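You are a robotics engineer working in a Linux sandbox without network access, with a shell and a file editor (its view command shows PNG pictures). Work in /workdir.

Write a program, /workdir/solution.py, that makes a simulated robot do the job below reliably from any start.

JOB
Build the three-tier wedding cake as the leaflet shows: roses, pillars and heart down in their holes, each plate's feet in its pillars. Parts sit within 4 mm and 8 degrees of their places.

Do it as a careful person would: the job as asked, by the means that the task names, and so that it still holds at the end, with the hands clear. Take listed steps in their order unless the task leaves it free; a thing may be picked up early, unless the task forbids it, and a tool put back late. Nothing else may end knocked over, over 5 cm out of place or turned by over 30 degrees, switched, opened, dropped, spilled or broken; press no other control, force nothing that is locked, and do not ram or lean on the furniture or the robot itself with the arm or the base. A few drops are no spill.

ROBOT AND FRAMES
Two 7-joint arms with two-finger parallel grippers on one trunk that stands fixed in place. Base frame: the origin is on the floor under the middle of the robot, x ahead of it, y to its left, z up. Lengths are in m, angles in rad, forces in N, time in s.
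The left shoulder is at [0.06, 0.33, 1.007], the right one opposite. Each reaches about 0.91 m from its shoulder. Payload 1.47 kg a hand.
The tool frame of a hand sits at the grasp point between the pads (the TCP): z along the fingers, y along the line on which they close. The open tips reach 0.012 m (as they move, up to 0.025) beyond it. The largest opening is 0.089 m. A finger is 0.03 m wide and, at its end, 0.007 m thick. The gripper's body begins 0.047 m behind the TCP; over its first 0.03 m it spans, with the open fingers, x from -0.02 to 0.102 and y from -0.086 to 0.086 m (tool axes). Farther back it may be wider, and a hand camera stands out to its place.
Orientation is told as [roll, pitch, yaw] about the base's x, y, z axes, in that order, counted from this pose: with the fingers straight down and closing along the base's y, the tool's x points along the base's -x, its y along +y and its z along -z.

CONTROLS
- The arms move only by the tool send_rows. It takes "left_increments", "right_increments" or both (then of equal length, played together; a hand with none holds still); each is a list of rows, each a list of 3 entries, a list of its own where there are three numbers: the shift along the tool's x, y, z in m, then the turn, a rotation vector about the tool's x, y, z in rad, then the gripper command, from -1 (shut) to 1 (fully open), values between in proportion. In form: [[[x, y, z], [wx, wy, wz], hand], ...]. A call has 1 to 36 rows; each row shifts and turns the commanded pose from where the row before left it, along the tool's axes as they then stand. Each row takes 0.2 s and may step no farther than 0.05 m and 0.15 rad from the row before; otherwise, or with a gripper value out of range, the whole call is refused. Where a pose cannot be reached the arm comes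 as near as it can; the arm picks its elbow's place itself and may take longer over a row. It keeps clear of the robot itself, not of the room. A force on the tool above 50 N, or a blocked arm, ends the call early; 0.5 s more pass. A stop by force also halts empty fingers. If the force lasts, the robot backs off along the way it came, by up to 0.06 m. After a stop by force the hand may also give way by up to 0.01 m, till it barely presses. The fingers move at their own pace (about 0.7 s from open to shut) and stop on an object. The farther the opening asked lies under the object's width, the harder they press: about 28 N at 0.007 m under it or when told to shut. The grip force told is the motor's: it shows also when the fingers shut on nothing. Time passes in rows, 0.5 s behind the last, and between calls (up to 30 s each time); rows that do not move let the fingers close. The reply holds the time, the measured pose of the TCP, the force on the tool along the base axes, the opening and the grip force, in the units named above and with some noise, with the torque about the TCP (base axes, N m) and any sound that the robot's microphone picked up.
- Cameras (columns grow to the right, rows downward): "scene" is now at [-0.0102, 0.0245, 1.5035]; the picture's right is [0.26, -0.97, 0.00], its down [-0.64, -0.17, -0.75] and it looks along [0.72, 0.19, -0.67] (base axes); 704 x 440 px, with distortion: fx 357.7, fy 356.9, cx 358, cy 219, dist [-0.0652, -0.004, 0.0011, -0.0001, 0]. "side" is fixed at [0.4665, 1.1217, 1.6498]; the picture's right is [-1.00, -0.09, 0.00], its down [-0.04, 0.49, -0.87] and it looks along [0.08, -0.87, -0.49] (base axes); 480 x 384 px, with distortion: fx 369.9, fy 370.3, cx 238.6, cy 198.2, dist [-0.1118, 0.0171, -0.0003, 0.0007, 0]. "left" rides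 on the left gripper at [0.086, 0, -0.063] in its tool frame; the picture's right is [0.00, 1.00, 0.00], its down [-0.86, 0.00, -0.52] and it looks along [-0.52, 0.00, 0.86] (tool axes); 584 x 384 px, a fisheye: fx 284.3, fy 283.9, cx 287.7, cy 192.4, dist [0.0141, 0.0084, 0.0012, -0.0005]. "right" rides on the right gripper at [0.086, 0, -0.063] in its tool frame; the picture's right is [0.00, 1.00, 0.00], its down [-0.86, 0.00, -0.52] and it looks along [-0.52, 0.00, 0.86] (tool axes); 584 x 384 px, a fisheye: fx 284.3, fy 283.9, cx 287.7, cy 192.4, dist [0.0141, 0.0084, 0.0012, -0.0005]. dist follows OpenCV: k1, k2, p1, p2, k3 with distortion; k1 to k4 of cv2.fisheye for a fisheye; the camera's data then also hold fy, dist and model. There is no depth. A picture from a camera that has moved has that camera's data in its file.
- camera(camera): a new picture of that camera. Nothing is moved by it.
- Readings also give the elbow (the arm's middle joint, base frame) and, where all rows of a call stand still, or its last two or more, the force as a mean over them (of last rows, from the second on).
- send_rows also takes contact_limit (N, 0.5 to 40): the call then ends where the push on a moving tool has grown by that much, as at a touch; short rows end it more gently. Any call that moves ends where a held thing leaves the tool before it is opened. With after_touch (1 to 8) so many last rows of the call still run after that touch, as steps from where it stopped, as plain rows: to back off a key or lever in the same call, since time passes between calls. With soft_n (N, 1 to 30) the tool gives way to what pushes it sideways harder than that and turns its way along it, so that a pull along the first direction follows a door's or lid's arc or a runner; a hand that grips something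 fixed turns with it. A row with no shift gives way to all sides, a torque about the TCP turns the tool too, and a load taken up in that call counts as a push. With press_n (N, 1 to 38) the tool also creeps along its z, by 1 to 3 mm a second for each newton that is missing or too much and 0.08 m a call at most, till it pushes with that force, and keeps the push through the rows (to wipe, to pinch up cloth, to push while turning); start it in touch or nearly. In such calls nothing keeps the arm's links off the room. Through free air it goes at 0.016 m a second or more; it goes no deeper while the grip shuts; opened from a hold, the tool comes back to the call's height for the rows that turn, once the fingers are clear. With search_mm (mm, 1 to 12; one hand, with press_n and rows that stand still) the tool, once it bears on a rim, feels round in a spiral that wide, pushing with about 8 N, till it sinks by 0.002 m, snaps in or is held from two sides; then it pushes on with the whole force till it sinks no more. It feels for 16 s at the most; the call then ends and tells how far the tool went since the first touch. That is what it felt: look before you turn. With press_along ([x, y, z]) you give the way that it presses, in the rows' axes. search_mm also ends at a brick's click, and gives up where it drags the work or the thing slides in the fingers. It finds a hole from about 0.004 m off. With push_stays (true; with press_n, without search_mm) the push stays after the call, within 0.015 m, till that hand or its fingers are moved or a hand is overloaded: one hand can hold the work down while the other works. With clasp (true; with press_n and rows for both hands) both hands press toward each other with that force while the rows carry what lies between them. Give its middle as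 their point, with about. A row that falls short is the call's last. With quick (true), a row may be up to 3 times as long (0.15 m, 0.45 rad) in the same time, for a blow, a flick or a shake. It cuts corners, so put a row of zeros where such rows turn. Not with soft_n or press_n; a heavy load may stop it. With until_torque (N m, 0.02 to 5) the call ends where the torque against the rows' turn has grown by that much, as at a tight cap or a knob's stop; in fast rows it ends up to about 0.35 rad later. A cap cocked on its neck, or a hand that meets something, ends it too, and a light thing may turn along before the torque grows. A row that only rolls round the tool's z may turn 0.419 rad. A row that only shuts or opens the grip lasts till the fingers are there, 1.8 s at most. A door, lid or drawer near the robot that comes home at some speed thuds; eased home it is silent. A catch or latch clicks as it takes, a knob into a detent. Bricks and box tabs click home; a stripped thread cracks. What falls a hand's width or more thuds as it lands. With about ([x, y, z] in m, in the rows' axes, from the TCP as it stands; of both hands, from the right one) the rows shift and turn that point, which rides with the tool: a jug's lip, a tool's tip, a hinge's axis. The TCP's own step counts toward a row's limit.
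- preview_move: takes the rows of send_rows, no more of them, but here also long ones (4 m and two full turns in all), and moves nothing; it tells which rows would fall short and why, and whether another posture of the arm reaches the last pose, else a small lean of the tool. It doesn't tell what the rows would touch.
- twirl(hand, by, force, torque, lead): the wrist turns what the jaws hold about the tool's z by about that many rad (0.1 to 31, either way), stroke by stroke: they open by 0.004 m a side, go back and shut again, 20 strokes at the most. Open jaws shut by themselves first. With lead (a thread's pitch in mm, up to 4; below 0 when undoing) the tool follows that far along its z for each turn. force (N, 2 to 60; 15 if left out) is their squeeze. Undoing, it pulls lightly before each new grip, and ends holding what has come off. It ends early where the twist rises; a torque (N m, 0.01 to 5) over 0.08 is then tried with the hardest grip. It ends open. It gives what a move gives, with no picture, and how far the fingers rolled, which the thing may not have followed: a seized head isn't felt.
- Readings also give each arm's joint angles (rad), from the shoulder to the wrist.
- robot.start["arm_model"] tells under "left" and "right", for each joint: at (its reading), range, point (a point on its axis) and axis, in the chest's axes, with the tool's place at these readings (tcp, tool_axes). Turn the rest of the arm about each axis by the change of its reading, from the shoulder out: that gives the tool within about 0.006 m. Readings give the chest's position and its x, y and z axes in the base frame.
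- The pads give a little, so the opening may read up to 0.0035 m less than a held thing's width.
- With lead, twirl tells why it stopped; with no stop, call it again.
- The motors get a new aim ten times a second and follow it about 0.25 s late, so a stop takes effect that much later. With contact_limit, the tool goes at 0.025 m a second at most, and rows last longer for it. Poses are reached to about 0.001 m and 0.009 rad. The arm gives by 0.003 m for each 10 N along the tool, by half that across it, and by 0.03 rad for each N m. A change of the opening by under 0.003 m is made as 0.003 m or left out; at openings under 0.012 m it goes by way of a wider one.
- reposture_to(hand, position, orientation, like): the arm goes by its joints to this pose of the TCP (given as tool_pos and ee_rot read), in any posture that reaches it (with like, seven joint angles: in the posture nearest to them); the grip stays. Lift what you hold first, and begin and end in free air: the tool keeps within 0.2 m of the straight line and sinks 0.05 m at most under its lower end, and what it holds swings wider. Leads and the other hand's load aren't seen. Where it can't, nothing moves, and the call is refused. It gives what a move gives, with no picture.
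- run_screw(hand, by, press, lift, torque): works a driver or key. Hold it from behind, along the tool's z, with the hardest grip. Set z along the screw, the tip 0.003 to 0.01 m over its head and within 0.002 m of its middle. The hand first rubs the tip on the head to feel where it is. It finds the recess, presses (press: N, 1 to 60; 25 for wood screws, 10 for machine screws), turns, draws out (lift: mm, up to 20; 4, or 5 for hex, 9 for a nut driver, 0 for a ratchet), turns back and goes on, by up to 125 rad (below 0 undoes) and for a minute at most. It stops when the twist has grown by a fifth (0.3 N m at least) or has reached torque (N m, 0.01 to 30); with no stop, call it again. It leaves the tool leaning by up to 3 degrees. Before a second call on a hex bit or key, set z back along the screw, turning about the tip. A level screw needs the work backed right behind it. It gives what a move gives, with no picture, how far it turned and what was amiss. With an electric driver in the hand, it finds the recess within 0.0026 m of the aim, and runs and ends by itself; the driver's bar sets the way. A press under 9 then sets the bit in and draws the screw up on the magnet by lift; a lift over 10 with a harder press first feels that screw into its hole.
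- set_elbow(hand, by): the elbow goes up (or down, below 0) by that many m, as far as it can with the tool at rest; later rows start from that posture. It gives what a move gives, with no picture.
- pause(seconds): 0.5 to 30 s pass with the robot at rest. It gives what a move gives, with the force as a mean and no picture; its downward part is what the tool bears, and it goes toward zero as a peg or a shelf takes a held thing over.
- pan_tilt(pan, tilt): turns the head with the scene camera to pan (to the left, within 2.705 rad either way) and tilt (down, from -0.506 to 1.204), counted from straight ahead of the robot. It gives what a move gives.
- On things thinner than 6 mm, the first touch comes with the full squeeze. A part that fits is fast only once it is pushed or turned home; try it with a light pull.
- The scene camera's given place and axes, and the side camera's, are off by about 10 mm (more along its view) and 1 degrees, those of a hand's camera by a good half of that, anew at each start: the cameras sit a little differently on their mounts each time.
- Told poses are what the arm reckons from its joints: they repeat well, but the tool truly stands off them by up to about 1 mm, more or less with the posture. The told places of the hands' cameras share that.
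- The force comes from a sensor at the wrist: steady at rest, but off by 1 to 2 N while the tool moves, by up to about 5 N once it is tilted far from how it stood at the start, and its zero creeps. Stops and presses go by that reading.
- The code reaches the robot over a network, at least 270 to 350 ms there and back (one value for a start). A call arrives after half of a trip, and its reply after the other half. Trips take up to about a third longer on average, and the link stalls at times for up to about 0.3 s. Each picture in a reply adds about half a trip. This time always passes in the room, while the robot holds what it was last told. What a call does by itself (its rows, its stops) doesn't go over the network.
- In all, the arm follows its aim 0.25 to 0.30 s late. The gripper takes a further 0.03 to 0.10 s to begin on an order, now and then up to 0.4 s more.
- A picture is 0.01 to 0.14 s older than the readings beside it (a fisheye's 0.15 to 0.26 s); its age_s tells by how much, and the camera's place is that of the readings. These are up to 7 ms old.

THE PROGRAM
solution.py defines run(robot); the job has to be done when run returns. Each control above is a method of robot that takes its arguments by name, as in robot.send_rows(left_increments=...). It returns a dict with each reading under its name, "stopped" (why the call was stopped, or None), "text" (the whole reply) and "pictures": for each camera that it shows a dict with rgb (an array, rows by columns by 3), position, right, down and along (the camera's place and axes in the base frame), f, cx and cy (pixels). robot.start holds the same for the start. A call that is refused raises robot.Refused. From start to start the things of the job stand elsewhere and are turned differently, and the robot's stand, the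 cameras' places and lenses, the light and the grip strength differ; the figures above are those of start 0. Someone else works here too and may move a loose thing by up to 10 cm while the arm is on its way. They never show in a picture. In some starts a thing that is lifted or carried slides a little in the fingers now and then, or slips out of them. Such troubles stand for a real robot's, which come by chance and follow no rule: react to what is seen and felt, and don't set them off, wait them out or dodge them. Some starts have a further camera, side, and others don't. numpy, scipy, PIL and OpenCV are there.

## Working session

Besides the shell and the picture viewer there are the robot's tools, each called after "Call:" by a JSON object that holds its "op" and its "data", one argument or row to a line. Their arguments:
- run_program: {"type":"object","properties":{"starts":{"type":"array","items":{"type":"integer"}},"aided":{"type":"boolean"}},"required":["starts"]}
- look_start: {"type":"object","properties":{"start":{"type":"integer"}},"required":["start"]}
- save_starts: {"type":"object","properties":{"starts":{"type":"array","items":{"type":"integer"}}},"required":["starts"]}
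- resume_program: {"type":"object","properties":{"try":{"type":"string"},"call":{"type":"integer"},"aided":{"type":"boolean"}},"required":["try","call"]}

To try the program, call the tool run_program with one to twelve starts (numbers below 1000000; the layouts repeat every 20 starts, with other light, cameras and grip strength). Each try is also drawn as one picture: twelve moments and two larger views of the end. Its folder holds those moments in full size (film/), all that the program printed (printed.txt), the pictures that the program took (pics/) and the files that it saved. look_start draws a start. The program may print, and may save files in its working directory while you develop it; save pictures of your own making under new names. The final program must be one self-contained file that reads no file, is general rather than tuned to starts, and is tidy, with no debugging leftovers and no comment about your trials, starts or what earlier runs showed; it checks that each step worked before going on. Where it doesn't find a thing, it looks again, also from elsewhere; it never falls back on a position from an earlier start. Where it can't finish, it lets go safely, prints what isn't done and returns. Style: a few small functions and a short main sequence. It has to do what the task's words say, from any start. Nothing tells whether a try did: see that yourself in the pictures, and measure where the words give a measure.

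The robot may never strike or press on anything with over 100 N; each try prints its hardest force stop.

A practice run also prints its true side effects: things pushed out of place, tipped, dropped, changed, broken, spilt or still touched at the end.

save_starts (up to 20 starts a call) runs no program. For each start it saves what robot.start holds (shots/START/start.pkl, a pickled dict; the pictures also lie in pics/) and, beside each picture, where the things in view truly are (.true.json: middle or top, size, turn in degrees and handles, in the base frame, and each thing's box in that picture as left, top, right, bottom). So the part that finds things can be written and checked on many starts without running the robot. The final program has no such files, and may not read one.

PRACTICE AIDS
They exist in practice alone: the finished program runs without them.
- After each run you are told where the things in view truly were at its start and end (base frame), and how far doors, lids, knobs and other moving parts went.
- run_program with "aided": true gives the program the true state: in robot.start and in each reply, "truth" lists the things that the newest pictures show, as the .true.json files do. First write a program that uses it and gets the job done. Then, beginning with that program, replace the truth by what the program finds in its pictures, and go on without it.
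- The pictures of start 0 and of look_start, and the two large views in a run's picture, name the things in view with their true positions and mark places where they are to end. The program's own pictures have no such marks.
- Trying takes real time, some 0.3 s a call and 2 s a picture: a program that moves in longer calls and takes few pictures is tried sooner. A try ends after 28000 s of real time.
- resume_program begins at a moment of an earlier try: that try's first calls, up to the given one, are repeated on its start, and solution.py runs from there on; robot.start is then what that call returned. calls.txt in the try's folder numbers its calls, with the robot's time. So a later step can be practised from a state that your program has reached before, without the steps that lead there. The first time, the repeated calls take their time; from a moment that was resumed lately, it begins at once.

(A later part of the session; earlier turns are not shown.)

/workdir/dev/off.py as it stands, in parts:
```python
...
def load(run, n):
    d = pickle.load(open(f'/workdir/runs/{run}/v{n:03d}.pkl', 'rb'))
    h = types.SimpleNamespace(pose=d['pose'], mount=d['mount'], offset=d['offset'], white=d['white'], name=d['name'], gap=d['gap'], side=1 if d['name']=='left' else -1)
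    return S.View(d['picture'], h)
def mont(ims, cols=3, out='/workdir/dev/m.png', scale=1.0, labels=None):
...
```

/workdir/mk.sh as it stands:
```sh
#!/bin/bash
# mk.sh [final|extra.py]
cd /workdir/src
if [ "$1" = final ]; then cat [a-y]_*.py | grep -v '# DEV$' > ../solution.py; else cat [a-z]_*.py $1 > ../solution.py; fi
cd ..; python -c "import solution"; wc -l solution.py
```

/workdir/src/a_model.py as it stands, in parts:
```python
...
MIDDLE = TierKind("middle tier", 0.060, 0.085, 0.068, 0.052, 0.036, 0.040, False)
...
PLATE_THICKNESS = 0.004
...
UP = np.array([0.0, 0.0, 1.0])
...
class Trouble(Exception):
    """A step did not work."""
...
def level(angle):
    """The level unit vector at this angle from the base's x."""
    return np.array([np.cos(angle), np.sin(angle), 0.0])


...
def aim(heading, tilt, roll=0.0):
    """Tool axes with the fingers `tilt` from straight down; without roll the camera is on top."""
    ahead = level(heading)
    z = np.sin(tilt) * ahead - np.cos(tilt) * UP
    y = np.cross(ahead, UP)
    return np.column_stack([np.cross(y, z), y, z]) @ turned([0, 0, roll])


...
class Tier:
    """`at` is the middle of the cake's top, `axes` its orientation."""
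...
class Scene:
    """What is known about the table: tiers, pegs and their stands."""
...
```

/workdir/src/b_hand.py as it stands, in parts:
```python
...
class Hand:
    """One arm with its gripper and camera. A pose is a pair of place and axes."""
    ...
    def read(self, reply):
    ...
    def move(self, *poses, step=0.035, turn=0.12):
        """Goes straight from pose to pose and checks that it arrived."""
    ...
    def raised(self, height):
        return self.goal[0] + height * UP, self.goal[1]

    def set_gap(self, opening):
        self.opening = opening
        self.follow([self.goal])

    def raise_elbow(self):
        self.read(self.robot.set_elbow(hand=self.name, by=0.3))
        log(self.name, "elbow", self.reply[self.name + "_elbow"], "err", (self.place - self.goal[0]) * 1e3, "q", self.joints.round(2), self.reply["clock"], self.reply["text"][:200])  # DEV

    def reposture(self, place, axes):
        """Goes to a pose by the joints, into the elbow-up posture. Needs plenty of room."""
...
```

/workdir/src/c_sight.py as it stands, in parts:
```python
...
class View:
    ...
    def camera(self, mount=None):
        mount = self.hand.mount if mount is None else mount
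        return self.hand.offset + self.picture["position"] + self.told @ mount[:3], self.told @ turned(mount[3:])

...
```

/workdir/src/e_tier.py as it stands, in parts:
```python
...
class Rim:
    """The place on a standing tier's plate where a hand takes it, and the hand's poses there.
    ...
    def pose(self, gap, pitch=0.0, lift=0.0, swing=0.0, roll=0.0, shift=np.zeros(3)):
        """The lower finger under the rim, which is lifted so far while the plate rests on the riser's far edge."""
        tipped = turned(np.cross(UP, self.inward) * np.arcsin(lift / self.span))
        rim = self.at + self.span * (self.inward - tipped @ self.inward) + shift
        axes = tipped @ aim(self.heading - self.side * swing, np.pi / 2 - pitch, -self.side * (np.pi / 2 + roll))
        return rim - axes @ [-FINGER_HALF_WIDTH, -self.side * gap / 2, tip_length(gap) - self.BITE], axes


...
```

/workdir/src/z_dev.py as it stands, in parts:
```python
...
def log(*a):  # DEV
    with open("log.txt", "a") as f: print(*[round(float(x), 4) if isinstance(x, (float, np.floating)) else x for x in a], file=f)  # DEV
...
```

```bash
cd /workdir; cat > dev/lg.sh <<'E'
#!/bin/bash
# lg.sh run pattern nlines : compact log from the last match of pattern
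awk -v p="$2" '$0~p{n=NR} {l[NR]=$0} END{for(i=n;i<=NR;i++)print l[i]}' /workdir/runs/$1/log.txt | sed -E 's/ q \[[^]]*\]//; s/(\.[0-9])[0-9]{3}( |\])/&/g; s/ +/ /g; s/stopped in row ([0-9]+) \([a-z ]+\): the force on the tool changed.*/TOUCH row \1/; s/^(l|r)(eft|ight) rows/\1/' | python3 -c "
import sys,re
out=[]
for l in sys.stdin:
    l=re.sub(r'err \[([^]]*)\]',lambda m:'e['+' '.join('%.1f'%float(x) for x in m.group(1).split())+']',l.rstrip())
    if l.startswith(' picture') and out: out[-1]+=' #'+l.split()[1]
    elif not re.match(r'(left|right)_',l) and len(l)>2: out.append(l[:190])
print('\n'.join(out[:${3:-30}]))"
E
chmod +x dev/lg.sh; dev/lg.sh 018_start0 "=== tier" 50; echo; dev/lg.sh 018_start4 "=== tier" 50; echo; dev/lg.sh 018_start3 "=== peg" 24; grep -E "mount|tips|offset" runs/018_start3/log.txt runs/017_start3/log.txt
```

```text
=== tier middle tier
l 9 at [0.7108 0.2873 0.8883] e[0.9 0.7 1.2] F [0.3 0.5 0.2] gap 0.0 t 296.2 #55
l 5 at [0.7121 0.3544 0.8872] e[1.3 -1.4 0.1] F [-0.3 1.2 0.6] gap 0.0 t 299.5 #56
measured middle tier [0.8233 0.32 0.8227] [-0. 0. -0.156] 16 1.0894
l 13 at [0.8522 0.4328 0.87 ] e[-0.2 1.1 -0.0] F [-0.1 1. 0.3] gap 0.0288 t 305.0
left elbow [0.319, 0.408, 1.1321] e[-0.2 0.4 0.3] 307.6 clock: 307.6
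left
rim gaps 0.001 0.0323
l 7 at [0.851 0.4316 0.7708] e[-1.4 -0.1 0.8] F [0.3 1.6 1.8] gap 0.0288 t 310.7
l 9 at [0.838 0.4091 0.7709] e[-0.1 0.3 0.9] F [0. 3.3 3.2] gap 0.0288 t 313.4 #57
l 1 at [0.8399 0.407 0.7738] e[1.9 -1.9 3.3] F [1.3 1.7 6. ] gap 0.0093 t 315.5
l 13 at [0.8322 0.4082 0.792 ] e[-0.5 -0.6 -0.5] F [-0.5 1.2 0.3] gap 0.0038 t 319.0 #58
l 13 at [0.8351 0.4056 0.7918] e[0.5 -0.4 -0.5] F [-0.7 2.2 -0.1] gap 0.0122 t 323.8
l 1 at [0.835 0.4059 0.7914] e[0.1 0.1 -0.6] F [-0.6 1.9 0.6] gap 0.0038 t 325.0
l 6 at [0.8341 0.409 0.8145] e[-0.0 -0.2 -0.2] F [-0.5 2.2 -2. ] gap 0.0045 t 327.3 #59
r 13 at [ 0.6944 -0.0295 1.0213] e[0.6 -0.5 0.2] F [-2. -0.1 2. ] gap 0.0 t 331.5 #60
r 5 at [0.6612 0.0316 1.0213] e[0.1 -0.4 0.2] F [-0.8 -0.6 2.8] gap 0.0 t 334.1 #61
sockets 0.6731 [ 0.9 1.5 -2. ]
l 26 at [0.7875 0.145 0.9082] e[-1.3 -0.7 -0.2] F [-0.5 2.1 -2.3] gap 0.0045 t 341.2
r 1 at [0.6614 0.0314 1.0212] e[0.3 -0.6 0.1] F [-0.8 -1.2 2.4] gap 0.0 t 342.3 #62
r 5 at [ 0.6932 -0.0283 1.0223] e[-0.6 0.7 1.2] F [-2.5 1.2 1.6] gap 0.0 t 344.7 #63
measured middle tier [0.7773 0.0378 0.9613] [3.8169 0.8003 8.7569] 16 1.4287
l 9 at [0.8053 0.157 0.8964] e[-0.6 -0.3 -0.3] F [-1.1 2.6 -2. ] gap 0.0045 t 348.0
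r 1 at [ 0.6942 -0.0299 1.0206] e[0.4 -0.9 -0.5] F [-1.7 -0.1 1.7] gap 0.0 t 349.1 #64
r 5 at [0.6609 0.0318 1.0209] e[-0.2 -0.2 -0.2] F [-0.6 -0.8 2.7] gap 0.0 t 351.6 #65
measured middle tier [0.7804 0.0554 0.9555] [-0.1465 -0.6508 -0.0145] 16 0.7863
l 1 at [0.803 0.1589 0.8945] e[0.2 0.5 0.1] F [-0.8 2.4 -2.1] gap 0.0045 t 353.3
l 13 at [0.803 0.1585 0.886 ] e[0.2 0.1 3.6] F [-0.9 2.4 0.8] gap 0.0038 t 357.0 TOUCH row 13
tier down [0.1694 0.0836 0.5937] #66
l 1 at [0.8026 0.1582 0.886 ] e[-0.3 -0.3 -0.0] F [-0.7 2. 0.6] gap 0.0141 t 358.9
l 7 at [0.8147 0.2061 0.8854] e[0.1 -1.0 -0.6] F [-0.8 2.1 0.8] gap 0.0141 t 362.0
r 1 at [0.661 0.0316 1.0208] e[-0.1 -0.4 -0.3] F [-0.7 -0.7 2.4] gap 0.0 t 363.1 #67
r 5 at [ 0.6939 -0.0286 1.0213] e[0.1 0.4 0.2] F [-1.8 -0.1 1.6] gap 0.0 t 365.8 #68
measured middle tier [0.7775 0.0552 0.9455] [ 0.05 -0.1063 -0.4837] 15 0.5418
tier error [-0.5546 -1.3698 1.0891]
=== peg yellow rose [ 0.697 -0.168 0.7604] -> [0.8295 0.0547 0.9464]
TROUBLE no hand can bring the yellow rose to its hole #69 #70

=== tier middle tier
l 9 at [0.7082 0.2703 0.8877] e[0.4 0.7 -0.0] F [0.4 0.7 1.7] gap 0.0 t 302.2 #55
l 5 at [0.7116 0.3373 0.8874] e[1.0 -1.4 -0.3] F [0.2 0.4 1.4] gap 0.0 t 305.4 #56
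measured middle tier [0.8234 0.2994 0.8225] [-0. -0. -0.1103] 16 1.3321
l 13 at [0.8522 0.4099 0.8699] e[-0.3 -1.2 0.1] F [0.5 0.2 1.3] gap 0.0287 t 310.3
left elbow [0.3099, 0.436, 1.1278] e[0.2 0.6 -0.4] 312.5 clock: 312.5
lef
rim gaps 0.0 0.0315
l 7 at [0.8533 0.4117 0.7711] e[0.8 0.6 1.3] F [0.4 1. 3.5] gap 0.0287 t 314.8
l 10 at [0.8386 0.3901 0.7696] e[0.5 1.9 -0.2] F [0.5 2.6 5. ] gap 0.0287 t 317.7 #57
l 1 at [0.8394 0.3888 0.7731] e[1.0 -0.4 3.4] F [1.1 0.8 7.2] gap 0.0083 t 319.7
l 13 at [0.8325 0.3876 0.7906] e[-0.3 -0.7 -1.7] F [ 0.1 -0.7 2.3] gap 0.0041 t 323.1 #58
l 13 at [0.8345 0.3854 0.791 ] e[-0.2 -0.0 -1.1] F [ 0.7 -0.5 1. ] gap 0.0121 t 328.0
l 1 at [0.8345 0.3857 0.7911] e[-0.1 0.3 -0.5] F [ 0.6 -0.1 1.1] gap 0.0041 t 329.6
l 6 at [0.8342 0.3894 0.814 ] e[0.0 0.8 -0.5] F [ 0.9 -0.7 -0.9] gap 0.0056 t 331.8 #59
TROUBLE the middle tier is not held firmly #60 #61

=== peg pink rose [ 0.6205 -0.192 0.7617] -> [0.8554 0.0268 0.8217]
plan right [57. 13.8308 24.1573] 0.398 0.398
r 7 at [ 0.6253 -0.1892 0.8202] e[0.1 -0.0 -0.6] F [-1.9 -1. 0.3] gap 0.0427 t 76.3 #19
blob pink rose 0.9125 [-0.568 0.7645 -0. ]
r 5 at [ 0.6093 -0.1962 0.7902] e[0.1 -0.7 -0.6] F [-1.9 -1.1 0.1] gap 0.0427 t 78.6
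r 1 at [ 0.6092 -0.1961 0.7902] e[-0.1 -0.3 -0.3] F [-2. -1.2 0.4] gap 0.0307 t 80.1 #20
r 4 at [ 0.6086 -0.1963 0.8224] e[-0.7 -0.5 -0.1] F [-1.8 -1.2 0.5] gap 0.0307 t 82.2
r 15 at [ 0.7767 -0.0082 0.8812] e[0.0 0.3 -1.0] F [-2. -2.1 -0.1] gap 0.0307 t 86.1 #21
refresh 5 [-0.003 -0.5602 0.1117] -1.5966 [ 0. -0.1 0. 0.2 0.1 -0. 0.1 0.1 -0.2 -0. ]
r 6 at [0.8456 0.0222 0.8748] e[0.5 0.5 0.5] F [-2.4 -1.8 0. ] gap 0.0307 t 88.6
r 13 at [0.8446 0.0223 0.8696] e[-0.5 0.6 20.3] F [-1.8 -1.7 0.8] gap 0.0307 t 90.6 TOUCH row 6
probe pink rose [0. 0. 0.] short 19.3082
r 3 at [0.8464 0.0222 0.8735] e[-0.5 -0.3 -0.8] F [-2.5 -1.5 0.1] gap 0.0307 t 92.0
r 13 at [0.8469 0.0226 0.8698] e[-0.0 0.1 20.5] F [-2.2 -1.9 0.6] gap 0.0307 t 94.0 TOUCH row 6
probe pink rose [1.8249 0.8185 0. ] short 19.5082
r 3 at [0.8426 0.0203 0.8738] e[-0.7 -0.6 -0.5] F [-2.3 -1.6 0.1] gap 0.0307 t 95.4
r 13 at [0.8437 0.0218 0.8695] e[0.4 0.9 20.2] F [-1.8 -1.7 0.6] gap 0.0307 t 97.4 TOUCH row 6
probe pink rose [-1.8249 -0.8185 0. ] short 19.2082
r 3 at [0.8454 0.0248 0.8743] e[0.1 1.1 0.0] F [-2.9 -1.8 -0.2] gap 0.0307 t 98.9
r 13 at [0.8457 0.0235 0.8696] e[0.4 -0.2 20.3] F [-2.1 -1.6 0.7] gap 0.0307 t 100.8 TOUCH row 6
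probe pink rose [0.2036 1.9896 0. ] short 19.3082
r 3 at [0.8451 0.0194 0.8739] e[0.2 -0.3 -0.4] F [-2.4 -1.8 -0.4] gap 0.0307 t 102.2
r 13 at [0.8457 0.0191 0.8643] e[0.8 -0.6 15.0] F [-1.1 -1.5 -0.1] gap 0.0307 t 104.6 TOUCH row 8
probe pink rose [-0.2036 -1.9896 0. ] short 14.0082
runs/018_start3/log.txt:left mount [ -0.1042   2.4504  -0.1952  -2.8416  11.1396 -10.8102] n 78 rms 0.3663
runs/018_start3/log.txt:tips px [0.9557 2.1987] [0.7756 0.0291 0.822 ]
runs/018_start3/log.txt:left mount [ -0.6177   1.4327   0.3608  -4.7513  12.2932 -11.1389] n 78 rms 0.3188
runs/018_start3/log.txt:left bottom [0.7764 0.0291 0.8217] -1.6615 offset [0. 0. 0.]
runs/018_start3/log.txt:right mount [  1.3174   1.5767  -5.4087 -12.4357  -0.8132  -3.1887] n 75 rms 0.2515
runs/018_start3/log.txt:tips px [-0.6546 -0.2908] [0.7766 0.0316 0.8215]
runs/018_start3/log.txt:right mount [  1.6293   1.7458  -5.4177 -12.0026  -1.2271  -3.2427] n 75 rms 0.2092
runs/018_start3/log.txt:right bottom [0.7766 0.0314 0.8216] -1.6198 offset [-0.1592 -2.3669  0.1524]
runs/017_start3/log.txt:left mount [-0.3105  3.1332 -0.7329  0.1537  9.9479 -9.3949] n 78 rms 0.5743
runs/017_start3/log.txt:tips px [-0.9826  3.1803] [0.7752 0.03   0.8229]
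runs/017_start3/log.txt:left mount [ 0.0211  1.5996 -0.0848 -2.869  10.2441 -9.7907] n 78 rms 0.4852
runs/017_start3/log.txt:left bottom [0.7761 0.0293 0.8225] -1.7371 offset [0. 0. 0.]
runs/017_start3/log.txt:right mount [  1.0316   1.9717  -5.6498 -13.3187   1.4154  -2.2397] n 75 rms 0.2004
runs/017_start3/log.txt:tips px [0.4169 0.3638] [0.7764 0.0312 0.8211]
runs/017_start3/log.txt:right mount [  0.8373   1.7582  -5.6328 -13.8697   1.642   -2.1703] n 75 rms 0.1657
runs/017_start3/log.txt:right bottom [0.7765 0.0313 0.821 ] -1.7163 offset [-0.3459 -2.0403  1.4962]
```

```bash
cd /workdir; python - <<'E'
import sys; sys.path.insert(0,'/workdir/dev')
from off import *
ims=[load(r,n).picture['rgb'] for r in ('018_start0','018_start4') for n in (57,58,59)]
mont(ims,3,scale=0.9)
E
```

```text
(no output)
```

View /workdir/dev/m.png

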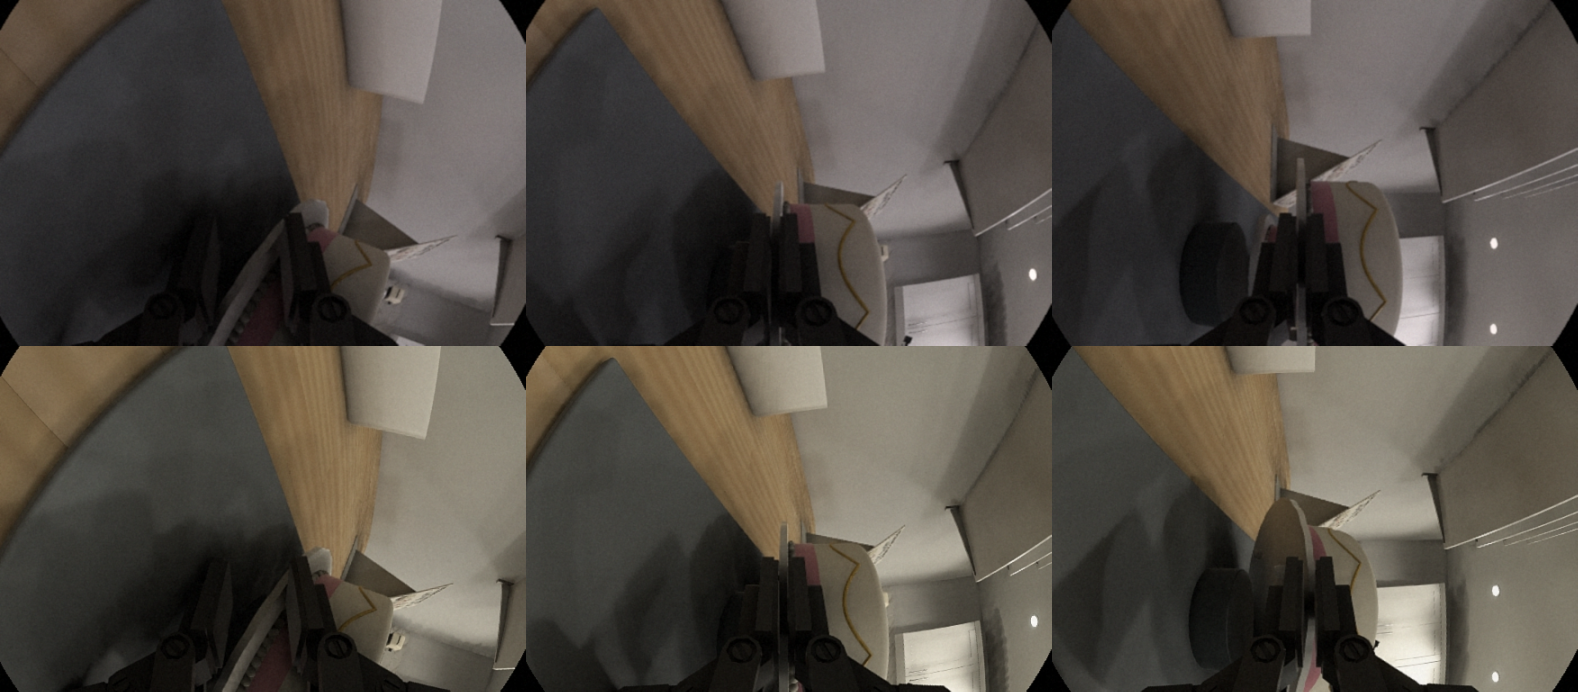

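```bash
cd /workdir; cat > src/x4.py <<'E'

import os, re
def truth(hand):
    t = [t for t in hand.robot.camera(camera=hand.name)["truth"] if t["name"].startswith("middle")]
    if not t:
        t = [t for t in hand.robot.camera(camera="scene")["truth"] if t["name"].startswith("middle")]
    t = t[0]
    c = np.array(t["centre"]); q = hand.axes.T @ (c - hand.place)
    rc = 1e3 * np.hypot(q[0] + 0.015, q[2] - 0.024)
    d = 0.024 - (q[2] - np.sqrt(max(0, 0.085 ** 2 - (q[0] + 0.015) ** 2)))
    return c, t, "c(%.0f %.0f %.0f) t%d rC%.1f d%.0f g%.1f F(%.1f %.1f)" % (*((c - HOME) * 1e3), t["tilt"], rc, d * 1e3, hand.gap * 1e3, *hand.force[1:])
HOME = np.zeros(3)
def note(*a):
    with open("notes.txt", "a") as f: print(*a, file=f)

def attempt(hand, d=0.031, alpha=34, under=0.001, over=0.0, swing=12, pre=0.0, opening=0.012, pivot=0.0, lift=0.024):
    note("ATTEMPT", {k: v for k, v in locals().items() if k != "hand"})
    c, t, s = truth(hand)
    if t["tilt"] > 2: raise Trouble("tilted")
    Rim.BITE, Rim.STEEP = d, radians(alpha)
    Rim.GAP = (0.0065 + d * np.sin(Rim.STEEP)) / np.cos(Rim.STEEP) + (under - 0.001) * 1.2
    rim, slowly = Rim(hand, Tier(MIDDLE, np.r_[c[:2], 0.823], 0)), dict(step=0.004, turn=0.04)
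    rim.at = rim.at + over * rim.beside
    outside = rim.pose(rim.GAP, rim.STEEP, shift=-0.027 * rim.beside - under * UP)
    hand.opening = rim.GAP
    hand.move((outside[0] + 0.1 * UP, outside[1]))
    hand.raise_elbow()
    hand.move(outside, step=0.015)
    out = ["out F(%.1f %.1f)" % tuple(hand.force[1:])]
    hand.move(rim.pose(rim.GAP, rim.STEEP, shift=-under * UP), step=0.003)
    out.append("in " + truth(hand)[2].replace("rC", "x"))
    hand.set_gap(0.0)
    shift = pre * np.cross(UP, rim.inward)
    hand.move(rim.pose(PLATE_THICKNESS, lift=lift + 0.002, shift=shift), **slowly)
    out.append("tip " + truth(hand)[2])
    hand.opening = opening
    def swung(s):
        return rim.pose(opening, radians(3), lift, s, radians(4), shift + pivot * (level(rim.heading) - level(rim.heading - s)))
    hand.move(swung(0), step=0.002, turn=0.03)
    hand.move(*[swung(s) for s in radians(np.linspace(0, swing, 5)[1:])], step=0.003, turn=0.03)
    out.append("swung " + truth(hand)[2])
    hand.set_gap(0.0)
    place, axes = rim.pose(PLATE_THICKNESS, swing=radians(swing), shift=shift)
    hand.move((place + 0.05 * UP, axes), **slowly)
    c, t, s = truth(hand)
    note("  ", " | ".join(out), "| LIFT", s, "grip", hand.reply["left_grasp_force"])
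    back = (HOME - c) * [1, 1, 0] - 0.003 * rim.inward
    hand.move((place + 0.05 * UP + back, axes), step=0.004)
    shift = shift + back
    hand.move(rim.pose(PLATE_THICKNESS, 0, 0.026, radians(swing), shift=shift), **slowly)
    hand.opening = rim.GAP
    hand.move(rim.pose(rim.GAP, radians(3), 0.024, radians(swing), shift=shift), rim.pose(rim.GAP, radians(34), 0.0, radians(swing), shift=shift), step=0.004, turn=0.05)
    hand.move((hand.goal[0] - 0.03 * rim.inward, hand.goal[1]), step=0.006)
    hand.move(hand.raised(0.1))

LIST = [dict(d=0.027, alpha=34, under=0.002, swing=18), dict(d=0.027, alpha=34, under=0.002, swing=24, pre=0.008), dict(d=0.027, alpha=34, under=0.001, swing=18, opening=0.007),
        dict(d=0.024, alpha=32, under=0.002, swing=24), dict(d=0.027, alpha=34, under=0.003, swing=18, over=0.003), dict()]

def run(robot):
    global HOME
    scene = Scene(); scene.mat = 0.738
    hand = Hand(robot, "left", scene)
    hand.set_gap(0.0)
    hand.reposture(np.array([0.6, 0.42, 0.97]), aim(0.0, radians(57)))
    HOME = truth(hand)[0]
    n = int(re.search(r"start(\d+)", os.getcwd()).group(1))
    try:
        for v in LIST[::-1] if n in (3, 9) else LIST:
            attempt(hand, **v)
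    except Trouble as e:
        note("TROUBLE", e)
E
./mk.sh x4.py
```

```text
1089 solution.py
```

Call:
{"op": "run_program", "data": {
  "starts": [4,9],
  "aided": true
}}

```text
start 4: the program ran to its end; ended at 238 s after 123 calls; force stops 0; side effects: none; picture: runs/019_start4/film.png
truly, at the start (base frame, m): bottom cake tier middle [0.777, 0.035, 0.779], turned -90.0 degrees; pink sugar rose middle [0.627, -0.37, 0.762], turned -90.0 degrees; pink sugar rose middle [0.627, -0.31, 0.762], turned -90.0 degrees; pink sugar rose middle [0.627, -0.25, 0.762], turned -90.0 degrees; pink sugar rose middle [0.627, -0.19, 0.762], turned -90.0 degrees; large red sugar rose middle [0.627, -0.13, 0.765], turned -90.0 degrees; long pillar middle [0.682, 0.21, 0.783], turned -90.0 degrees; long pillar middle [0.682, 0.272, 0.783], turned -90.0 degrees; long pillar middle [0.682, 0.334, 0.783], turned -90.0 degrees; long pillar middle [0.682, 0.396, 0.783], turned -90.0 degrees; middle cake tier middle [0.822, 0.3, 0.79], turned -90.0 degrees; small yellow sugar rose middle [0.697, -0.37, 0.76], turned -90.0 degrees; small yellow sugar rose middle [0.697, -0.31, 0.76], turned -90.0 degrees; small yellow sugar rose middle [0.697, -0.25, 0.76], turned -90.0 degrees; small yellow sugar rose middle [0.697, -0.19, 0.76], turned -90.0 degrees; short pillar middle [0.617, 0.21, 0.773], turned -90.0 degrees
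truly, at the end (base frame, m): bottom cake tier middle [0.777, 0.035, 0.779], turned -90.0 degrees; pink sugar rose middle [0.627, -0.37, 0.762], turned -90.0 degrees; pink sugar rose middle [0.627, -0.31, 0.762], turned -90.0 degrees; pink sugar rose middle [0.627, -0.25, 0.762], turned -90.0 degrees; pink sugar rose middle [0.627, -0.19, 0.762], turned -90.0 degrees; large red sugar rose middle [0.627, -0.13, 0.765], turned -90.0 degrees; long pillar middle [0.682, 0.21, 0.783], turned -90.0 degrees; long pillar middle [0.682, 0.272, 0.783], turned -90.0 degrees; long pillar middle [0.682, 0.334, 0.783], turned -90.0 degrees; long pillar middle [0.682, 0.396, 0.783], turned -90.0 degrees; middle cake tier middle [0.82, 0.299, 0.79], turned -33.0 degrees; small yellow sugar rose middle [0.697, -0.37, 0.76], turned -90.0 degrees; small yellow sugar rose middle [0.697, -0.31, 0.76], turned -90.0 degrees; small yellow sugar rose middle [0.697, -0.25, 0.76], turned -90.0 degrees; small yellow sugar rose middle [0.697, -0.19, 0.76], turned -90.0 degrees; short pillar middle [0.617, 0.21, 0.773], turned -90.0 degrees

start 9: the program ran to its end; ended at 186 s after 99 calls; force stops 0; side effects: tier middle is still touched; picture: runs/019_start9/film.png
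truly, at the start (base frame, m): bottom cake tier middle [0.782, 0.03, 0.779], turned -91.0 degrees; pink sugar rose middle [0.624, -0.372, 0.762], turned -91.0 degrees; pink sugar rose middle [0.625, -0.312, 0.762], turned -91.0 degrees; pink sugar rose middle [0.626, -0.252, 0.762], turned -91.0 degrees; pink sugar rose middle [0.628, -0.192, 0.762], turned -91.0 degrees; large red sugar rose middle [0.629, -0.132, 0.765], turned -91.0 degrees; long pillar middle [0.691, 0.207, 0.783], turned -91.0 degrees; long pillar middle [0.692, 0.269, 0.783], turned -91.0 degrees; long pillar middle [0.693, 0.331, 0.783], turned -91.0 degrees; long pillar middle [0.695, 0.393, 0.783], turned -91.0 degrees; middle cake tier middle [0.833, 0.294, 0.79], turned -91.0 degrees; small yellow sugar rose middle [0.694, -0.373, 0.76], turned -91.0 degrees; small yellow sugar rose middle [0.695, -0.313, 0.76], turned -91.0 degrees; small yellow sugar rose middle [0.696, -0.253, 0.76], turned -91.0 degrees; small yellow sugar rose middle [0.698, -0.193, 0.76], turned -91.0 degrees; short pillar middle [0.626, 0.208, 0.773], turned -91.0 degrees
truly, at the end (base frame, m): bottom cake tier middle [0.782, 0.03, 0.779], turned -91.0 degrees; pink sugar rose middle [0.624, -0.372, 0.762], turned -91.0 degrees; pink sugar rose middle [0.625, -0.312, 0.762], turned -91.0 degrees; pink sugar rose middle [0.626, -0.252, 0.762], turned -91.0 degrees; pink sugar rose middle [0.628, -0.192, 0.762], turned -91.0 degrees; large red sugar rose middle [0.629, -0.132, 0.765], turned -91.0 degrees; long pillar middle [0.691, 0.207, 0.783], turned -91.0 degrees; long pillar middle [0.692, 0.269, 0.783], turned -91.0 degrees; long pillar middle [0.693, 0.331, 0.783], turned -91.0 degrees; long pillar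 middle [0.695, 0.393, 0.783], turned -91.0 degrees; middle cake tier middle [0.837, 0.278, 0.832], turned -51.0 degrees; small yellow sugar rose middle [0.694, -0.373, 0.76], turned -91.0 degrees; small yellow sugar rose middle [0.695, -0.313, 0.76], turned -91.0 degrees; small yellow sugar rose middle [0.696, -0.253, 0.76], turned -91.0 degrees; small yellow sugar rose middle [0.698, -0.193, 0.76], turned -91.0 degrees; short pillar middle [0.626, 0.208, 0.773], turned -91.0 degrees
```

```bash
cd /workdir; tail -n 30 runs/019_start*/notes.txt
```

```text
==> runs/019_start4/notes.txt <==
ATTEMPT {'d': 0.027, 'alpha': 34, 'under': 0.002, 'over': 0.0, 'swing': 18, 'pre': 0.0, 'opening': 0.012, 'pivot': 0.0, 'lift': 0.024}
   out F(-0.2 0.6) | in c(0 -1 0) t0 x69.0 d52 g26.9 F(0.5 0.4) | tip c(2 -10 6) t12 rC74.2 d23 g4.1 F(-1.2 0.9) | swung c(3 -20 4) t10 rC77.4 d11 g12.1 F(-0.5 0.1) | LIFT c(3 -18 12) t25 rC80.9 d6 g6.0 F(-1.0 -1.6) grip 27.5
ATTEMPT {'d': 0.027, 'alpha': 34, 'under': 0.002, 'over': 0.0, 'swing': 24, 'pre': 0.008, 'opening': 0.012, 'pivot': 0.0, 'lift': 0.024}
   out F(-0.3 0.6) | in c(-1 0 0) t0 x68.8 d52 g26.9 F(0.3 1.0) | tip c(8 -10 6) t12 rC76.2 d20 g4.1 F(-0.3 0.9) | swung c(9 -17 4) t10 rC75.0 d13 g12.1 F(-0.6 0.2) | LIFT c(8 -13 44) t3 rC77.3 d10 g4.4 F(-0.8 -2.3) grip 26.7
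ATTEMPT {'d': 0.027, 'alpha': 34, 'under': 0.001, 'over': 0.0, 'swing': 18, 'pre': 0.0, 'opening': 0.007, 'pivot': 0.0, 'lift': 0.024}
   out F(-0.5 1.1) | in c(-3 -2 0) t0 x69.1 d51 g26.9 F(-0.1 0.8) | tip c(0 -13 6) t11 rC76.1 d20 g4.1 F(-0.3 0.7) | swung c(-3 -22 3) t10 rC78.8 d9 g8.0 F(-0.5 0.5) | LIFT c(1 -20 12) t25 rC82.2 d4 g5.6 F(-1.0 -1.2) grip 26.9
ATTEMPT {'d': 0.024, 'alpha': 32, 'under': 0.002, 'over': 0.0, 'swing': 24, 'pre': 0.0, 'opening': 0.012, 'pivot': 0.0, 'lift': 0.024}
   out F(-0.3 1.1) | in c(-2 -2 0) t0 x69.5 d43 g23.1 F(0.6 3.0) | tip c(2 -10 6) t11 rC76.1 d17 g4.1 F(-0.2 0.9) | swung c(3 -21 3) t10 rC80.8 d5 g12.1 F(-0.2 0.3) | LIFT c(5 -19 12) t25 rC84.3 d1 g4.8 F(-1.4 -1.1) grip 26.7
ATTEMPT {'d': 0.027, 'alpha': 34, 'under': 0.003, 'over': 0.003, 'swing': 18, 'pre': 0.0, 'opening': 0.012, 'pivot': 0.0, 'lift': 0.024}
   out F(0.1 3.7) | in c(-2 -1 0) t0 x69.0 d51 g27.5 F(2.0 3.4) | tip c(1 -13 6) t11 rC75.6 d21 g4.1 F(0.0 1.2) | swung c(1 -20 4) t9 rC78.6 d9 g12.1 F(-0.3 0.3) | LIFT c(3 -19 12) t25 rC82.7 d3 g6.0 F(-0.8 -1.4) grip 27.5
ATTEMPT {'d': 0.031, 'alpha': 34, 'under': 0.001, 'over': 0.0, 'swing': 12, 'pre': 0.0, 'opening': 0.012, 'pivot': 0.0, 'lift': 0.024}
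   out F(-0.3 1.0) | in c(4 0 0) t0 x70.1 d55 g27.5 F(0.7 2.7) | tip c(4 -10 6) t11 rC73.3 d28 g4.1 F(-1.5 1.2) | swung c(4 -15 4) t10 rC74.9 d18 g12.1 F(-0.2 0.5) | LIFT c(5 -11 46) t2 rC75.6 d16 g4.4 F(-0.2 -1.7) grip 26.3

==> runs/019_start9/notes.txt <==
ATTEMPT {'d': 0.031, 'alpha': 34, 'under': 0.001, 'over': 0.0, 'swing': 12, 'pre': 0.0, 'opening': 0.012, 'pivot': 0.0, 'lift': 0.024}
   out F(0.7 1.8) | in c(-1 0 0) t0 x69.7 d56 g28.3 F(2.4 2.3) | tip c(1 -13 6) t12 rC74.9 d25 g3.9 F(1.0 0.1) | swung c(2 -17 4) t10 rC74.6 d18 g12.0 F(0.8 0.0) | LIFT c(2 -13 45) t3 rC75.8 d15 g4.5 F(0.8 -2.5) grip 22.2
ATTEMPT {'d': 0.027, 'alpha': 34, 'under': 0.003, 'over': 0.003, 'swing': 18, 'pre': 0.0, 'opening': 0.012, 'pivot': 0.0, 'lift': 0.024}
   out F(1.6 2.4) | in c(-3 -1 0) t0 x69.2 d51 g28.3 F(2.9 2.8) | tip c(4 -12 6) t12 rC74.1 d22 g3.9 F(0.1 -0.2) | swung c(5 -24 3) t11 rC80.3 d7 g12.0 F(0.9 0.2) | LIFT c(5 -21 12) t25 rC83.4 d2 g5.3 F(0.4 -1.3) grip 22.7
ATTEMPT {'d': 0.024, 'alpha': 32, 'under': 0.002, 'over': 0.0, 'swing': 24, 'pre': 0.0, 'opening': 0.012, 'pivot': 0.0, 'lift': 0.024}
   out F(0.6 0.7) | in c(-3 1 0) t0 x68.0 d47 g24.1 F(1.0 0.4) | tip c(-1 -7 7) t12 rC74.3 d22 g3.9 F(-0.1 -0.3) | swung c(0 -14 5) t10 rC75.2 d12 g12.0 F(0.8 -0.5) | LIFT c(0 -14 14) t24 rC79.5 d7 g6.7 F(0.4 -2.6) grip 24.3
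ATTEMPT {'d': 0.027, 'alpha': 34, 'under': 0.001, 'over': 0.0, 'swing': 18, 'pre': 0.0, 'opening': 0.007, 'pivot': 0.0, 'lift': 0.024}
   out F(0.8 0.6) | in c(-4 2 0) t0 x69.0 d51 g26.9 F(1.4 0.4) | tip c(4 -9 7) t11 rC74.7 d20 g3.9 F(-0.2 0.7) | swung c(4 -15 5) t10 rC74.9 d13 g6.4 F(1.0 -0.2) | LIFT c(5 -10 44) t3 rC76.3 d11 g4.5 F(0.6 -2.3) grip 22.5
ATTEMPT {'d': 0.027, 'alpha': 34, 'under': 0.002, 'over': 0.0, 'swing': 24, 'pre': 0.008, 'opening': 0.012, 'pivot': 0.0, 'lift': 0.024}
   out F(0.7 0.4) | in c(0 -3 0) t0 x69.3 d51 g26.0 F(1.4 0.3) | tip c(3 -10 7) t12 rC74.4 d26 g3.9 F(0.2 -0.1) | swung c(4 -19 4) t11 rC75.1 d13 g12.0 F(1.0 -0.8) | LIFT c(4 -16 42) t6 rC77.3 d10 g4.8 F(0.8 -2.6) grip 22.2
TROUBLE the left arm did not arrive (out of reach)
```

```bash
cd /workdir; for s in 0 3 9; do grep -A32 "swing': 12" runs/016_start$s/log.txt | grep -E "^TRUTH|^left rows" | head -16 | sed -E 's/ q \[[^]]*\]//; s/ +/ /g; s/left rows/l/; s/(\.[0-9])[0-9]{3}\]/&/g' | cut -c1-125 | grep -v "^l [27] at" | head -12; echo; done
```

```text
l 9 at [0.839 0.406 0.7718] err [ 1.6731 -1.0616 1.1921] F [-0.2 1.7 -0.4] gap 0.0282 t 164.7 
TRUTH in [0.823 0.316 0.79 ] -73.0 0 in tool [-0.0849 0.0341 0.018 ] gap 0.0282 rC 70.1 grip 0.0 [-0.2 1.7 -0.4]
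l 1 at [0.8413 0.4061 0.778 ] err [ 3.9731 -0.9616 7.3921] F [2.2 1.5 4.1] gap 0.008 t 166.7 
TRUTH shut [0.846 0.315 0.805] -72.0 32 in tool [-0.0753 0.0506 0.0288] gap 0.008 rC 60.4 grip 28.2 [2.2 1.5 4.1]
l 13 at [0.8335 0.4069 0.7939] err [1.1711 0.0452 1.144 ] F [-0.4 1.7 -1.4] gap 0.0038 t 170.8 
TRUTH tipped [0.823 0.308 0.797] -70.0 13 in tool [-0.0871 0.0245 0.0413] gap 0.0038 rC 74.2 grip 25.9 [-0.4 1.7 -1.4]
l 4 at [0.8336 0.4061 0.7963] err [ 0.9609 -0.8981 2.4512] F [-0.4 1.8 -0.4] gap 0.0122 t 172.9 
l 6 at [0.8364 0.404 0.7963] err [ 1.6222 -0.5653 2.9569] F [-0.6 2.1 0.7] gap 0.0122 t 175.0 
TRUTH swung [0.821 0.305 0.796] -70.0 12 in tool [-0.082 0.0163 0.0552] gap 0.0122 rC 73.9 grip 0.2 [-0.6 2.1 0.7]
l 1 at [0.8364 0.4042 0.7963] err [ 1.6222 -0.3653 2.9569] F [-0.7 2.3 0.6] gap 0.0038 t 177.7 
l 6 at [0.8352 0.4068 0.8163] err [ 1.4368 -0.4021 1.3 ] F [-0.7 2.3 -2.2] gap 0.0038 t 180.5 
TRUTH LIFTED [0.823 0.309 0.838] -69.0 2 in tool [-0.0792 0.022 0.0586] gap 0.0038 rC 72.9 grip 26.4 [-0.7 2.3 -2.2]

l 12 at [0.8577 0.406 0.8711] err [0.0653 0.0411 0.4921] F [-1.3 -2. 0.6] gap 0.0288 t 10.9 
l 9 at [0.8434 0.3833 0.7713] err [0.0731 0.2384 0.6921] F [-0.8 -1.6 0.6] gap 0.0288 t 18.4 
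TRUTH in [0.828 0.292 0.79 ] -92.0 0 in tool [-0.0856 0.0353 0.0185] gap 0.0288 rC 70.8 grip 0.0 [-0.8 -1.6 0.6]
l 1 at [0.846 0.3837 0.777 ] err [2.6731 0.6384 6.3921] F [-0.3 -0.7 5.6] gap 0.0079 t 20.4 
TRUTH shut [0.852 0.292 0.806] -87.0 33 in tool [-0.0748 0.0535 0.0288] gap 0.0079 rC 60.0 grip 27.8 [-0.3 -0.7 5.6]
l 13 at [0.8384 0.3827 0.7924] err [ 0.0711 -0.1548 -0.356 ] F [-1.2 -3.6 -0.5] gap 0.0041 t 24.2 
TRUTH tipped [0.83 0.283 0.797] -88.0 12 in tool [-0.0864 0.0256 0.0436] gap 0.0041 rC 74.1 grip 26.0 [-1.2 -3.6 -0.5]
l 4 at [0.8386 0.3825 0.7943] err [-0.0391 -0.4981 0.4512] F [-1. -3.1 0.2] gap 0.012 t 26.4 
l 6 at [0.8413 0.3805 0.7934] err [ 0.5222 -0.0653 0.0569] F [-0.6 -3.1 0. ] gap 0.012 t 28.4 
TRUTH swung [0.83 0.28 0.795] -87.0 11 in tool [-0.0804 0.0189 0.0584] gap 0.012 rC 73.9 grip 0.2 [-0.6 -3.1 0. ]
l 1 at [0.8411 0.3803 0.7931] err [ 0.3222 -0.2653 -0.2431] F [-0.7 -3.4 0.1] gap 0.0043 t 30.4 
l 6 at [0.8398 0.3832 0.8155] err [ 0.0368 -0.0021 0.5 ] F [-0.4 -4. -3. ] gap 0.0043 t 32.4 

l 12 at [0.8623 0.4061 0.8709] err [0.6653 0.1411 0.2921] F [1.2 0.8 0.4] gap 0.0288 t 9.8 
l 9 at [0.8479 0.3834 0.771 ] err [0.5731 0.3384 0.3921] F [1.7 1.3 0.1] gap 0.0288 t 17.2 
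TRUTH in [0.832 0.293 0.79 ] -91.0 0 in tool [-0.0851 0.0349 0.018 ] gap 0.0288 rC 70.4 grip 0.1 [1.7 1.3 0.1]
l 1 at [0.8501 0.3834 0.7764] err [2.7731 0.3384 5.7921] F [2.5 1. 5. ] gap 0.0084 t 19.1 
TRUTH shut [0.855 0.293 0.806] -86.0 33 in tool [-0.0743 0.0529 0.0274] gap 0.0084 rC 59.4 grip 23.8 [2.5 1. 5. ]
l 13 at [0.8427 0.3834 0.7932] err [0.3711 0.5452 0.444 ] F [ 1.6 0.2 -0.4] gap 0.0039 t 23.1 
TRUTH tipped [0.834 0.284 0.797] -86.0 12 in tool [-0.0865 0.0248 0.0433] gap 0.0039 rC 74.0 grip 22.3 [ 1.6 0.2 -0.4]
l 4 at [0.8426 0.383 0.7943] err [-0.0391 0.0019 0.4512] F [ 1.5 1.1 -0.3] gap 0.012 t 25.3 
l 6 at [0.8451 0.3807 0.7933] err [ 0.3222 0.1347 -0.0431] F [1.7 1. 0.2] gap 0.012 t 27.4 
TRUTH swung [0.835 0.281 0.795] -86.0 11 in tool [-0.0787 0.0191 0.0591] gap 0.012 rC 72.7 grip 0.1 [1.7 1. 0.2]
l 1 at [0.8452 0.3806 0.7939] err [0.4222 0.0347 0.5569] F [1.6 0.8 0.4] gap 0.0039 t 29.9 
l 6 at [0.8441 0.3832 0.8157] err [ 0.3368 -0.0021 0.7 ] F [ 1.4 0.8 -2.4] gap 0.0039 t 32.0 
```

```bash
cd /workdir; python - <<'E'
s=open('src/x4.py').read()
a=s.index('    c = np.array(t["centre"])'); b=s.index('HOME = np.zeros(3)')
s=s[:a]+'''    c = np.array(t["centre"]); tilt = radians(t["tilt"])
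    p = c - 0.025 * (np.cos(tilt) * UP + np.sin(tilt) * level(radians(-87)))
    q = hand.axes.T @ (p - hand.place)
    rc = 1e3 * np.hypot(q[0] + 0.015, q[2] - 0.024)
    d = 0.024 - (q[2] - np.sqrt(max(0, 0.085 ** 2 - (q[0] + 0.015) ** 2)))
    return c, t, "(%.0f %.0f) t%d y%d rC%.1f d%.0f g%.1f" % (*((c - HOME)[:2] * 1e3), t["tilt"], t["yaw"], rc, d * 1e3, hand.gap * 1e3)
'''+s[b:]
s=s.replace("opening=0.012, pivot=0.0, lift=0.024):","opening=0.012, pitch=3, roll=4, lift=0.024, back=0.0):").replace('''note("ATTEMPT", {k: v for k, v in locals().items() if k != "hand"})''','')
a=s.index('    out = ["out F'); b=s.index('    hand.set_gap(0.0)\n    place, axes')
s=s[:a]+'''    out = []
    hand.move(rim.pose(rim.GAP, rim.STEEP, shift=-under * UP), step=0.003)
    hand.set_gap(0.0)
    shift = pre * np.cross(UP, rim.inward)
    hand.move(rim.pose(PLATE_THICKNESS, lift=lift + 0.002, shift=shift), **slowly)
    out.append("tip " + truth(hand)[2])
    hand.opening = opening
    def swung(s):
        return rim.pose(opening, radians(pitch), lift, s, radians(roll), shift + back * (level(rim.heading) - level(rim.heading - s)))
    hand.move(swung(0), step=0.002, turn=0.03)
    out.append("open " + truth(hand)[2])
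    for s in np.arange(4, swing + 1, 4):
        hand.move(swung(radians(s)), step=0.003, turn=0.03)
        out.append("s%d " % s + truth(hand)[2])
'''+s[b:]
s=s.replace('''    hand.set_gap(0.0)
    place, axes''','''    hand.set_gap(0.0)
    out.append("shut " + truth(hand)[2])
    place, axes''')
s=s.replace('''"| LIFT", s, "grip", hand.reply["left_grasp_force"])''','"| LIFT", s)').replace('back = (HOME','home = (HOME').replace('UP + back, axes','UP + home, axes').replace('shift + back\n','shift + home\n')
a=s.index('LIST = '); b=s.index('def run(')
s=s[:a]+'''LIST = [dict(), dict(pitch=0, roll=0), dict(pitch=6, roll=0), dict(pitch=6, roll=-4), dict(pitch=10, roll=0, lift=0.016, opening=0.014), dict(pitch=3, roll=0, opening=0.007)]

'''+s[b:]
s=s.replace("            attempt(hand, **v)","            note(v); attempt(hand, **v)")
open('src/x4.py','w').write(s)
E
./mk.sh x4.py
```

```text
1092 solution.py
```

Call:
{"op": "run_program", "data": {
  "starts": [4,9],
  "aided": true
}}

```text
start 4: the program ran to its end; ended at 253 s after 153 calls; force stops 0; side effects: none; picture: runs/020_start4/film.png
truly, at the start (base frame, m): bottom cake tier middle [0.777, 0.035, 0.779], turned -90.0 degrees; pink sugar rose middle [0.627, -0.37, 0.762], turned -90.0 degrees; pink sugar rose middle [0.627, -0.31, 0.762], turned -90.0 degrees; pink sugar rose middle [0.627, -0.25, 0.762], turned -90.0 degrees; pink sugar rose middle [0.627, -0.19, 0.762], turned -90.0 degrees; large red sugar rose middle [0.627, -0.13, 0.765], turned -90.0 degrees; long pillar middle [0.682, 0.21, 0.783], turned -90.0 degrees; long pillar middle [0.682, 0.272, 0.783], turned -90.0 degrees; long pillar middle [0.682, 0.334, 0.783], turned -90.0 degrees; long pillar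 middle [0.682, 0.396, 0.783], turned -90.0 degrees; middle cake tier middle [0.822, 0.3, 0.79], turned -90.0 degrees; small yellow sugar rose middle [0.697, -0.37, 0.76], turned -90.0 degrees; small yellow sugar rose middle [0.697, -0.31, 0.76], turned -90.0 degrees; small yellow sugar rose middle [0.697, -0.25, 0.76], turned -90.0 degrees; small yellow sugar rose middle [0.697, -0.19, 0.76], turned -90.0 degrees; short pillar middle [0.617, 0.21, 0.773], turned -90.0 degrees
truly, at the end (base frame, m): bottom cake tier middle [0.777, 0.035, 0.779], turned -90.0 degrees; pink sugar rose middle [0.627, -0.37, 0.762], turned -90.0 degrees; pink sugar rose middle [0.627, -0.31, 0.762], turned -90.0 degrees; pink sugar rose middle [0.627, -0.25, 0.762], turned -90.0 degrees; pink sugar rose middle [0.627, -0.19, 0.762], turned -90.0 degrees; large red sugar rose middle [0.627, -0.13, 0.765], turned -90.0 degrees; long pillar middle [0.682, 0.21, 0.783], turned -90.0 degrees; long pillar middle [0.682, 0.272, 0.783], turned -90.0 degrees; long pillar middle [0.682, 0.334, 0.783], turned -90.0 degrees; long pillar middle [0.682, 0.396, 0.783], turned -90.0 degrees; middle cake tier middle [0.82, 0.302, 0.79], turned -22.0 degrees; small yellow sugar rose middle [0.697, -0.37, 0.76], turned -90.0 degrees; small yellow sugar rose middle [0.697, -0.31, 0.76], turned -90.0 degrees; small yellow sugar rose middle [0.697, -0.25, 0.76], turned -90.0 degrees; small yellow sugar rose middle [0.697, -0.19, 0.76], turned -90.0 degrees; short pillar middle [0.617, 0.21, 0.773], turned -90.0 degrees

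start 9: the program ran to its end; ended at 156 s after 99 calls; force stops 0; side effects: tier middle is still touched; picture: runs/020_start9/film.png
truly, at the start (base frame, m): bottom cake tier middle [0.782, 0.03, 0.779], turned -91.0 degrees; pink sugar rose middle [0.624, -0.372, 0.762], turned -91.0 degrees; pink sugar rose middle [0.625, -0.312, 0.762], turned -91.0 degrees; pink sugar rose middle [0.626, -0.252, 0.762], turned -91.0 degrees; pink sugar rose middle [0.628, -0.192, 0.762], turned -91.0 degrees; large red sugar rose middle [0.629, -0.132, 0.765], turned -91.0 degrees; long pillar middle [0.691, 0.207, 0.783], turned -91.0 degrees; long pillar middle [0.692, 0.269, 0.783], turned -91.0 degrees; long pillar middle [0.693, 0.331, 0.783], turned -91.0 degrees; long pillar middle [0.695, 0.393, 0.783], turned -91.0 degrees; middle cake tier middle [0.833, 0.294, 0.79], turned -91.0 degrees; small yellow sugar rose middle [0.694, -0.373, 0.76], turned -91.0 degrees; small yellow sugar rose middle [0.695, -0.313, 0.76], turned -91.0 degrees; small yellow sugar rose middle [0.696, -0.253, 0.76], turned -91.0 degrees; small yellow sugar rose middle [0.698, -0.193, 0.76], turned -91.0 degrees; short pillar middle [0.626, 0.208, 0.773], turned -91.0 degrees
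truly, at the end (base frame, m): bottom cake tier middle [0.782, 0.03, 0.779], turned -91.0 degrees; pink sugar rose middle [0.624, -0.372, 0.762], turned -91.0 degrees; pink sugar rose middle [0.625, -0.312, 0.762], turned -91.0 degrees; pink sugar rose middle [0.626, -0.252, 0.762], turned -91.0 degrees; pink sugar rose middle [0.628, -0.192, 0.762], turned -91.0 degrees; large red sugar rose middle [0.629, -0.132, 0.765], turned -91.0 degrees; long pillar middle [0.691, 0.207, 0.783], turned -91.0 degrees; long pillar middle [0.692, 0.269, 0.783], turned -91.0 degrees; long pillar middle [0.693, 0.331, 0.783], turned -91.0 degrees; long pillar middle [0.695, 0.393, 0.783], turned -91.0 degrees; middle cake tier middle [0.833, 0.289, 0.805], turned -50.0 degrees; small yellow sugar rose middle [0.694, -0.373, 0.76], turned -91.0 degrees; small yellow sugar rose middle [0.695, -0.313, 0.76], turned -91.0 degrees; small yellow sugar rose middle [0.696, -0.253, 0.76], turned -91.0 degrees; small yellow sugar rose middle [0.698, -0.193, 0.76], turned -91.0 degrees; short pillar middle [0.626, 0.208, 0.773], turned -91.0 degrees
```

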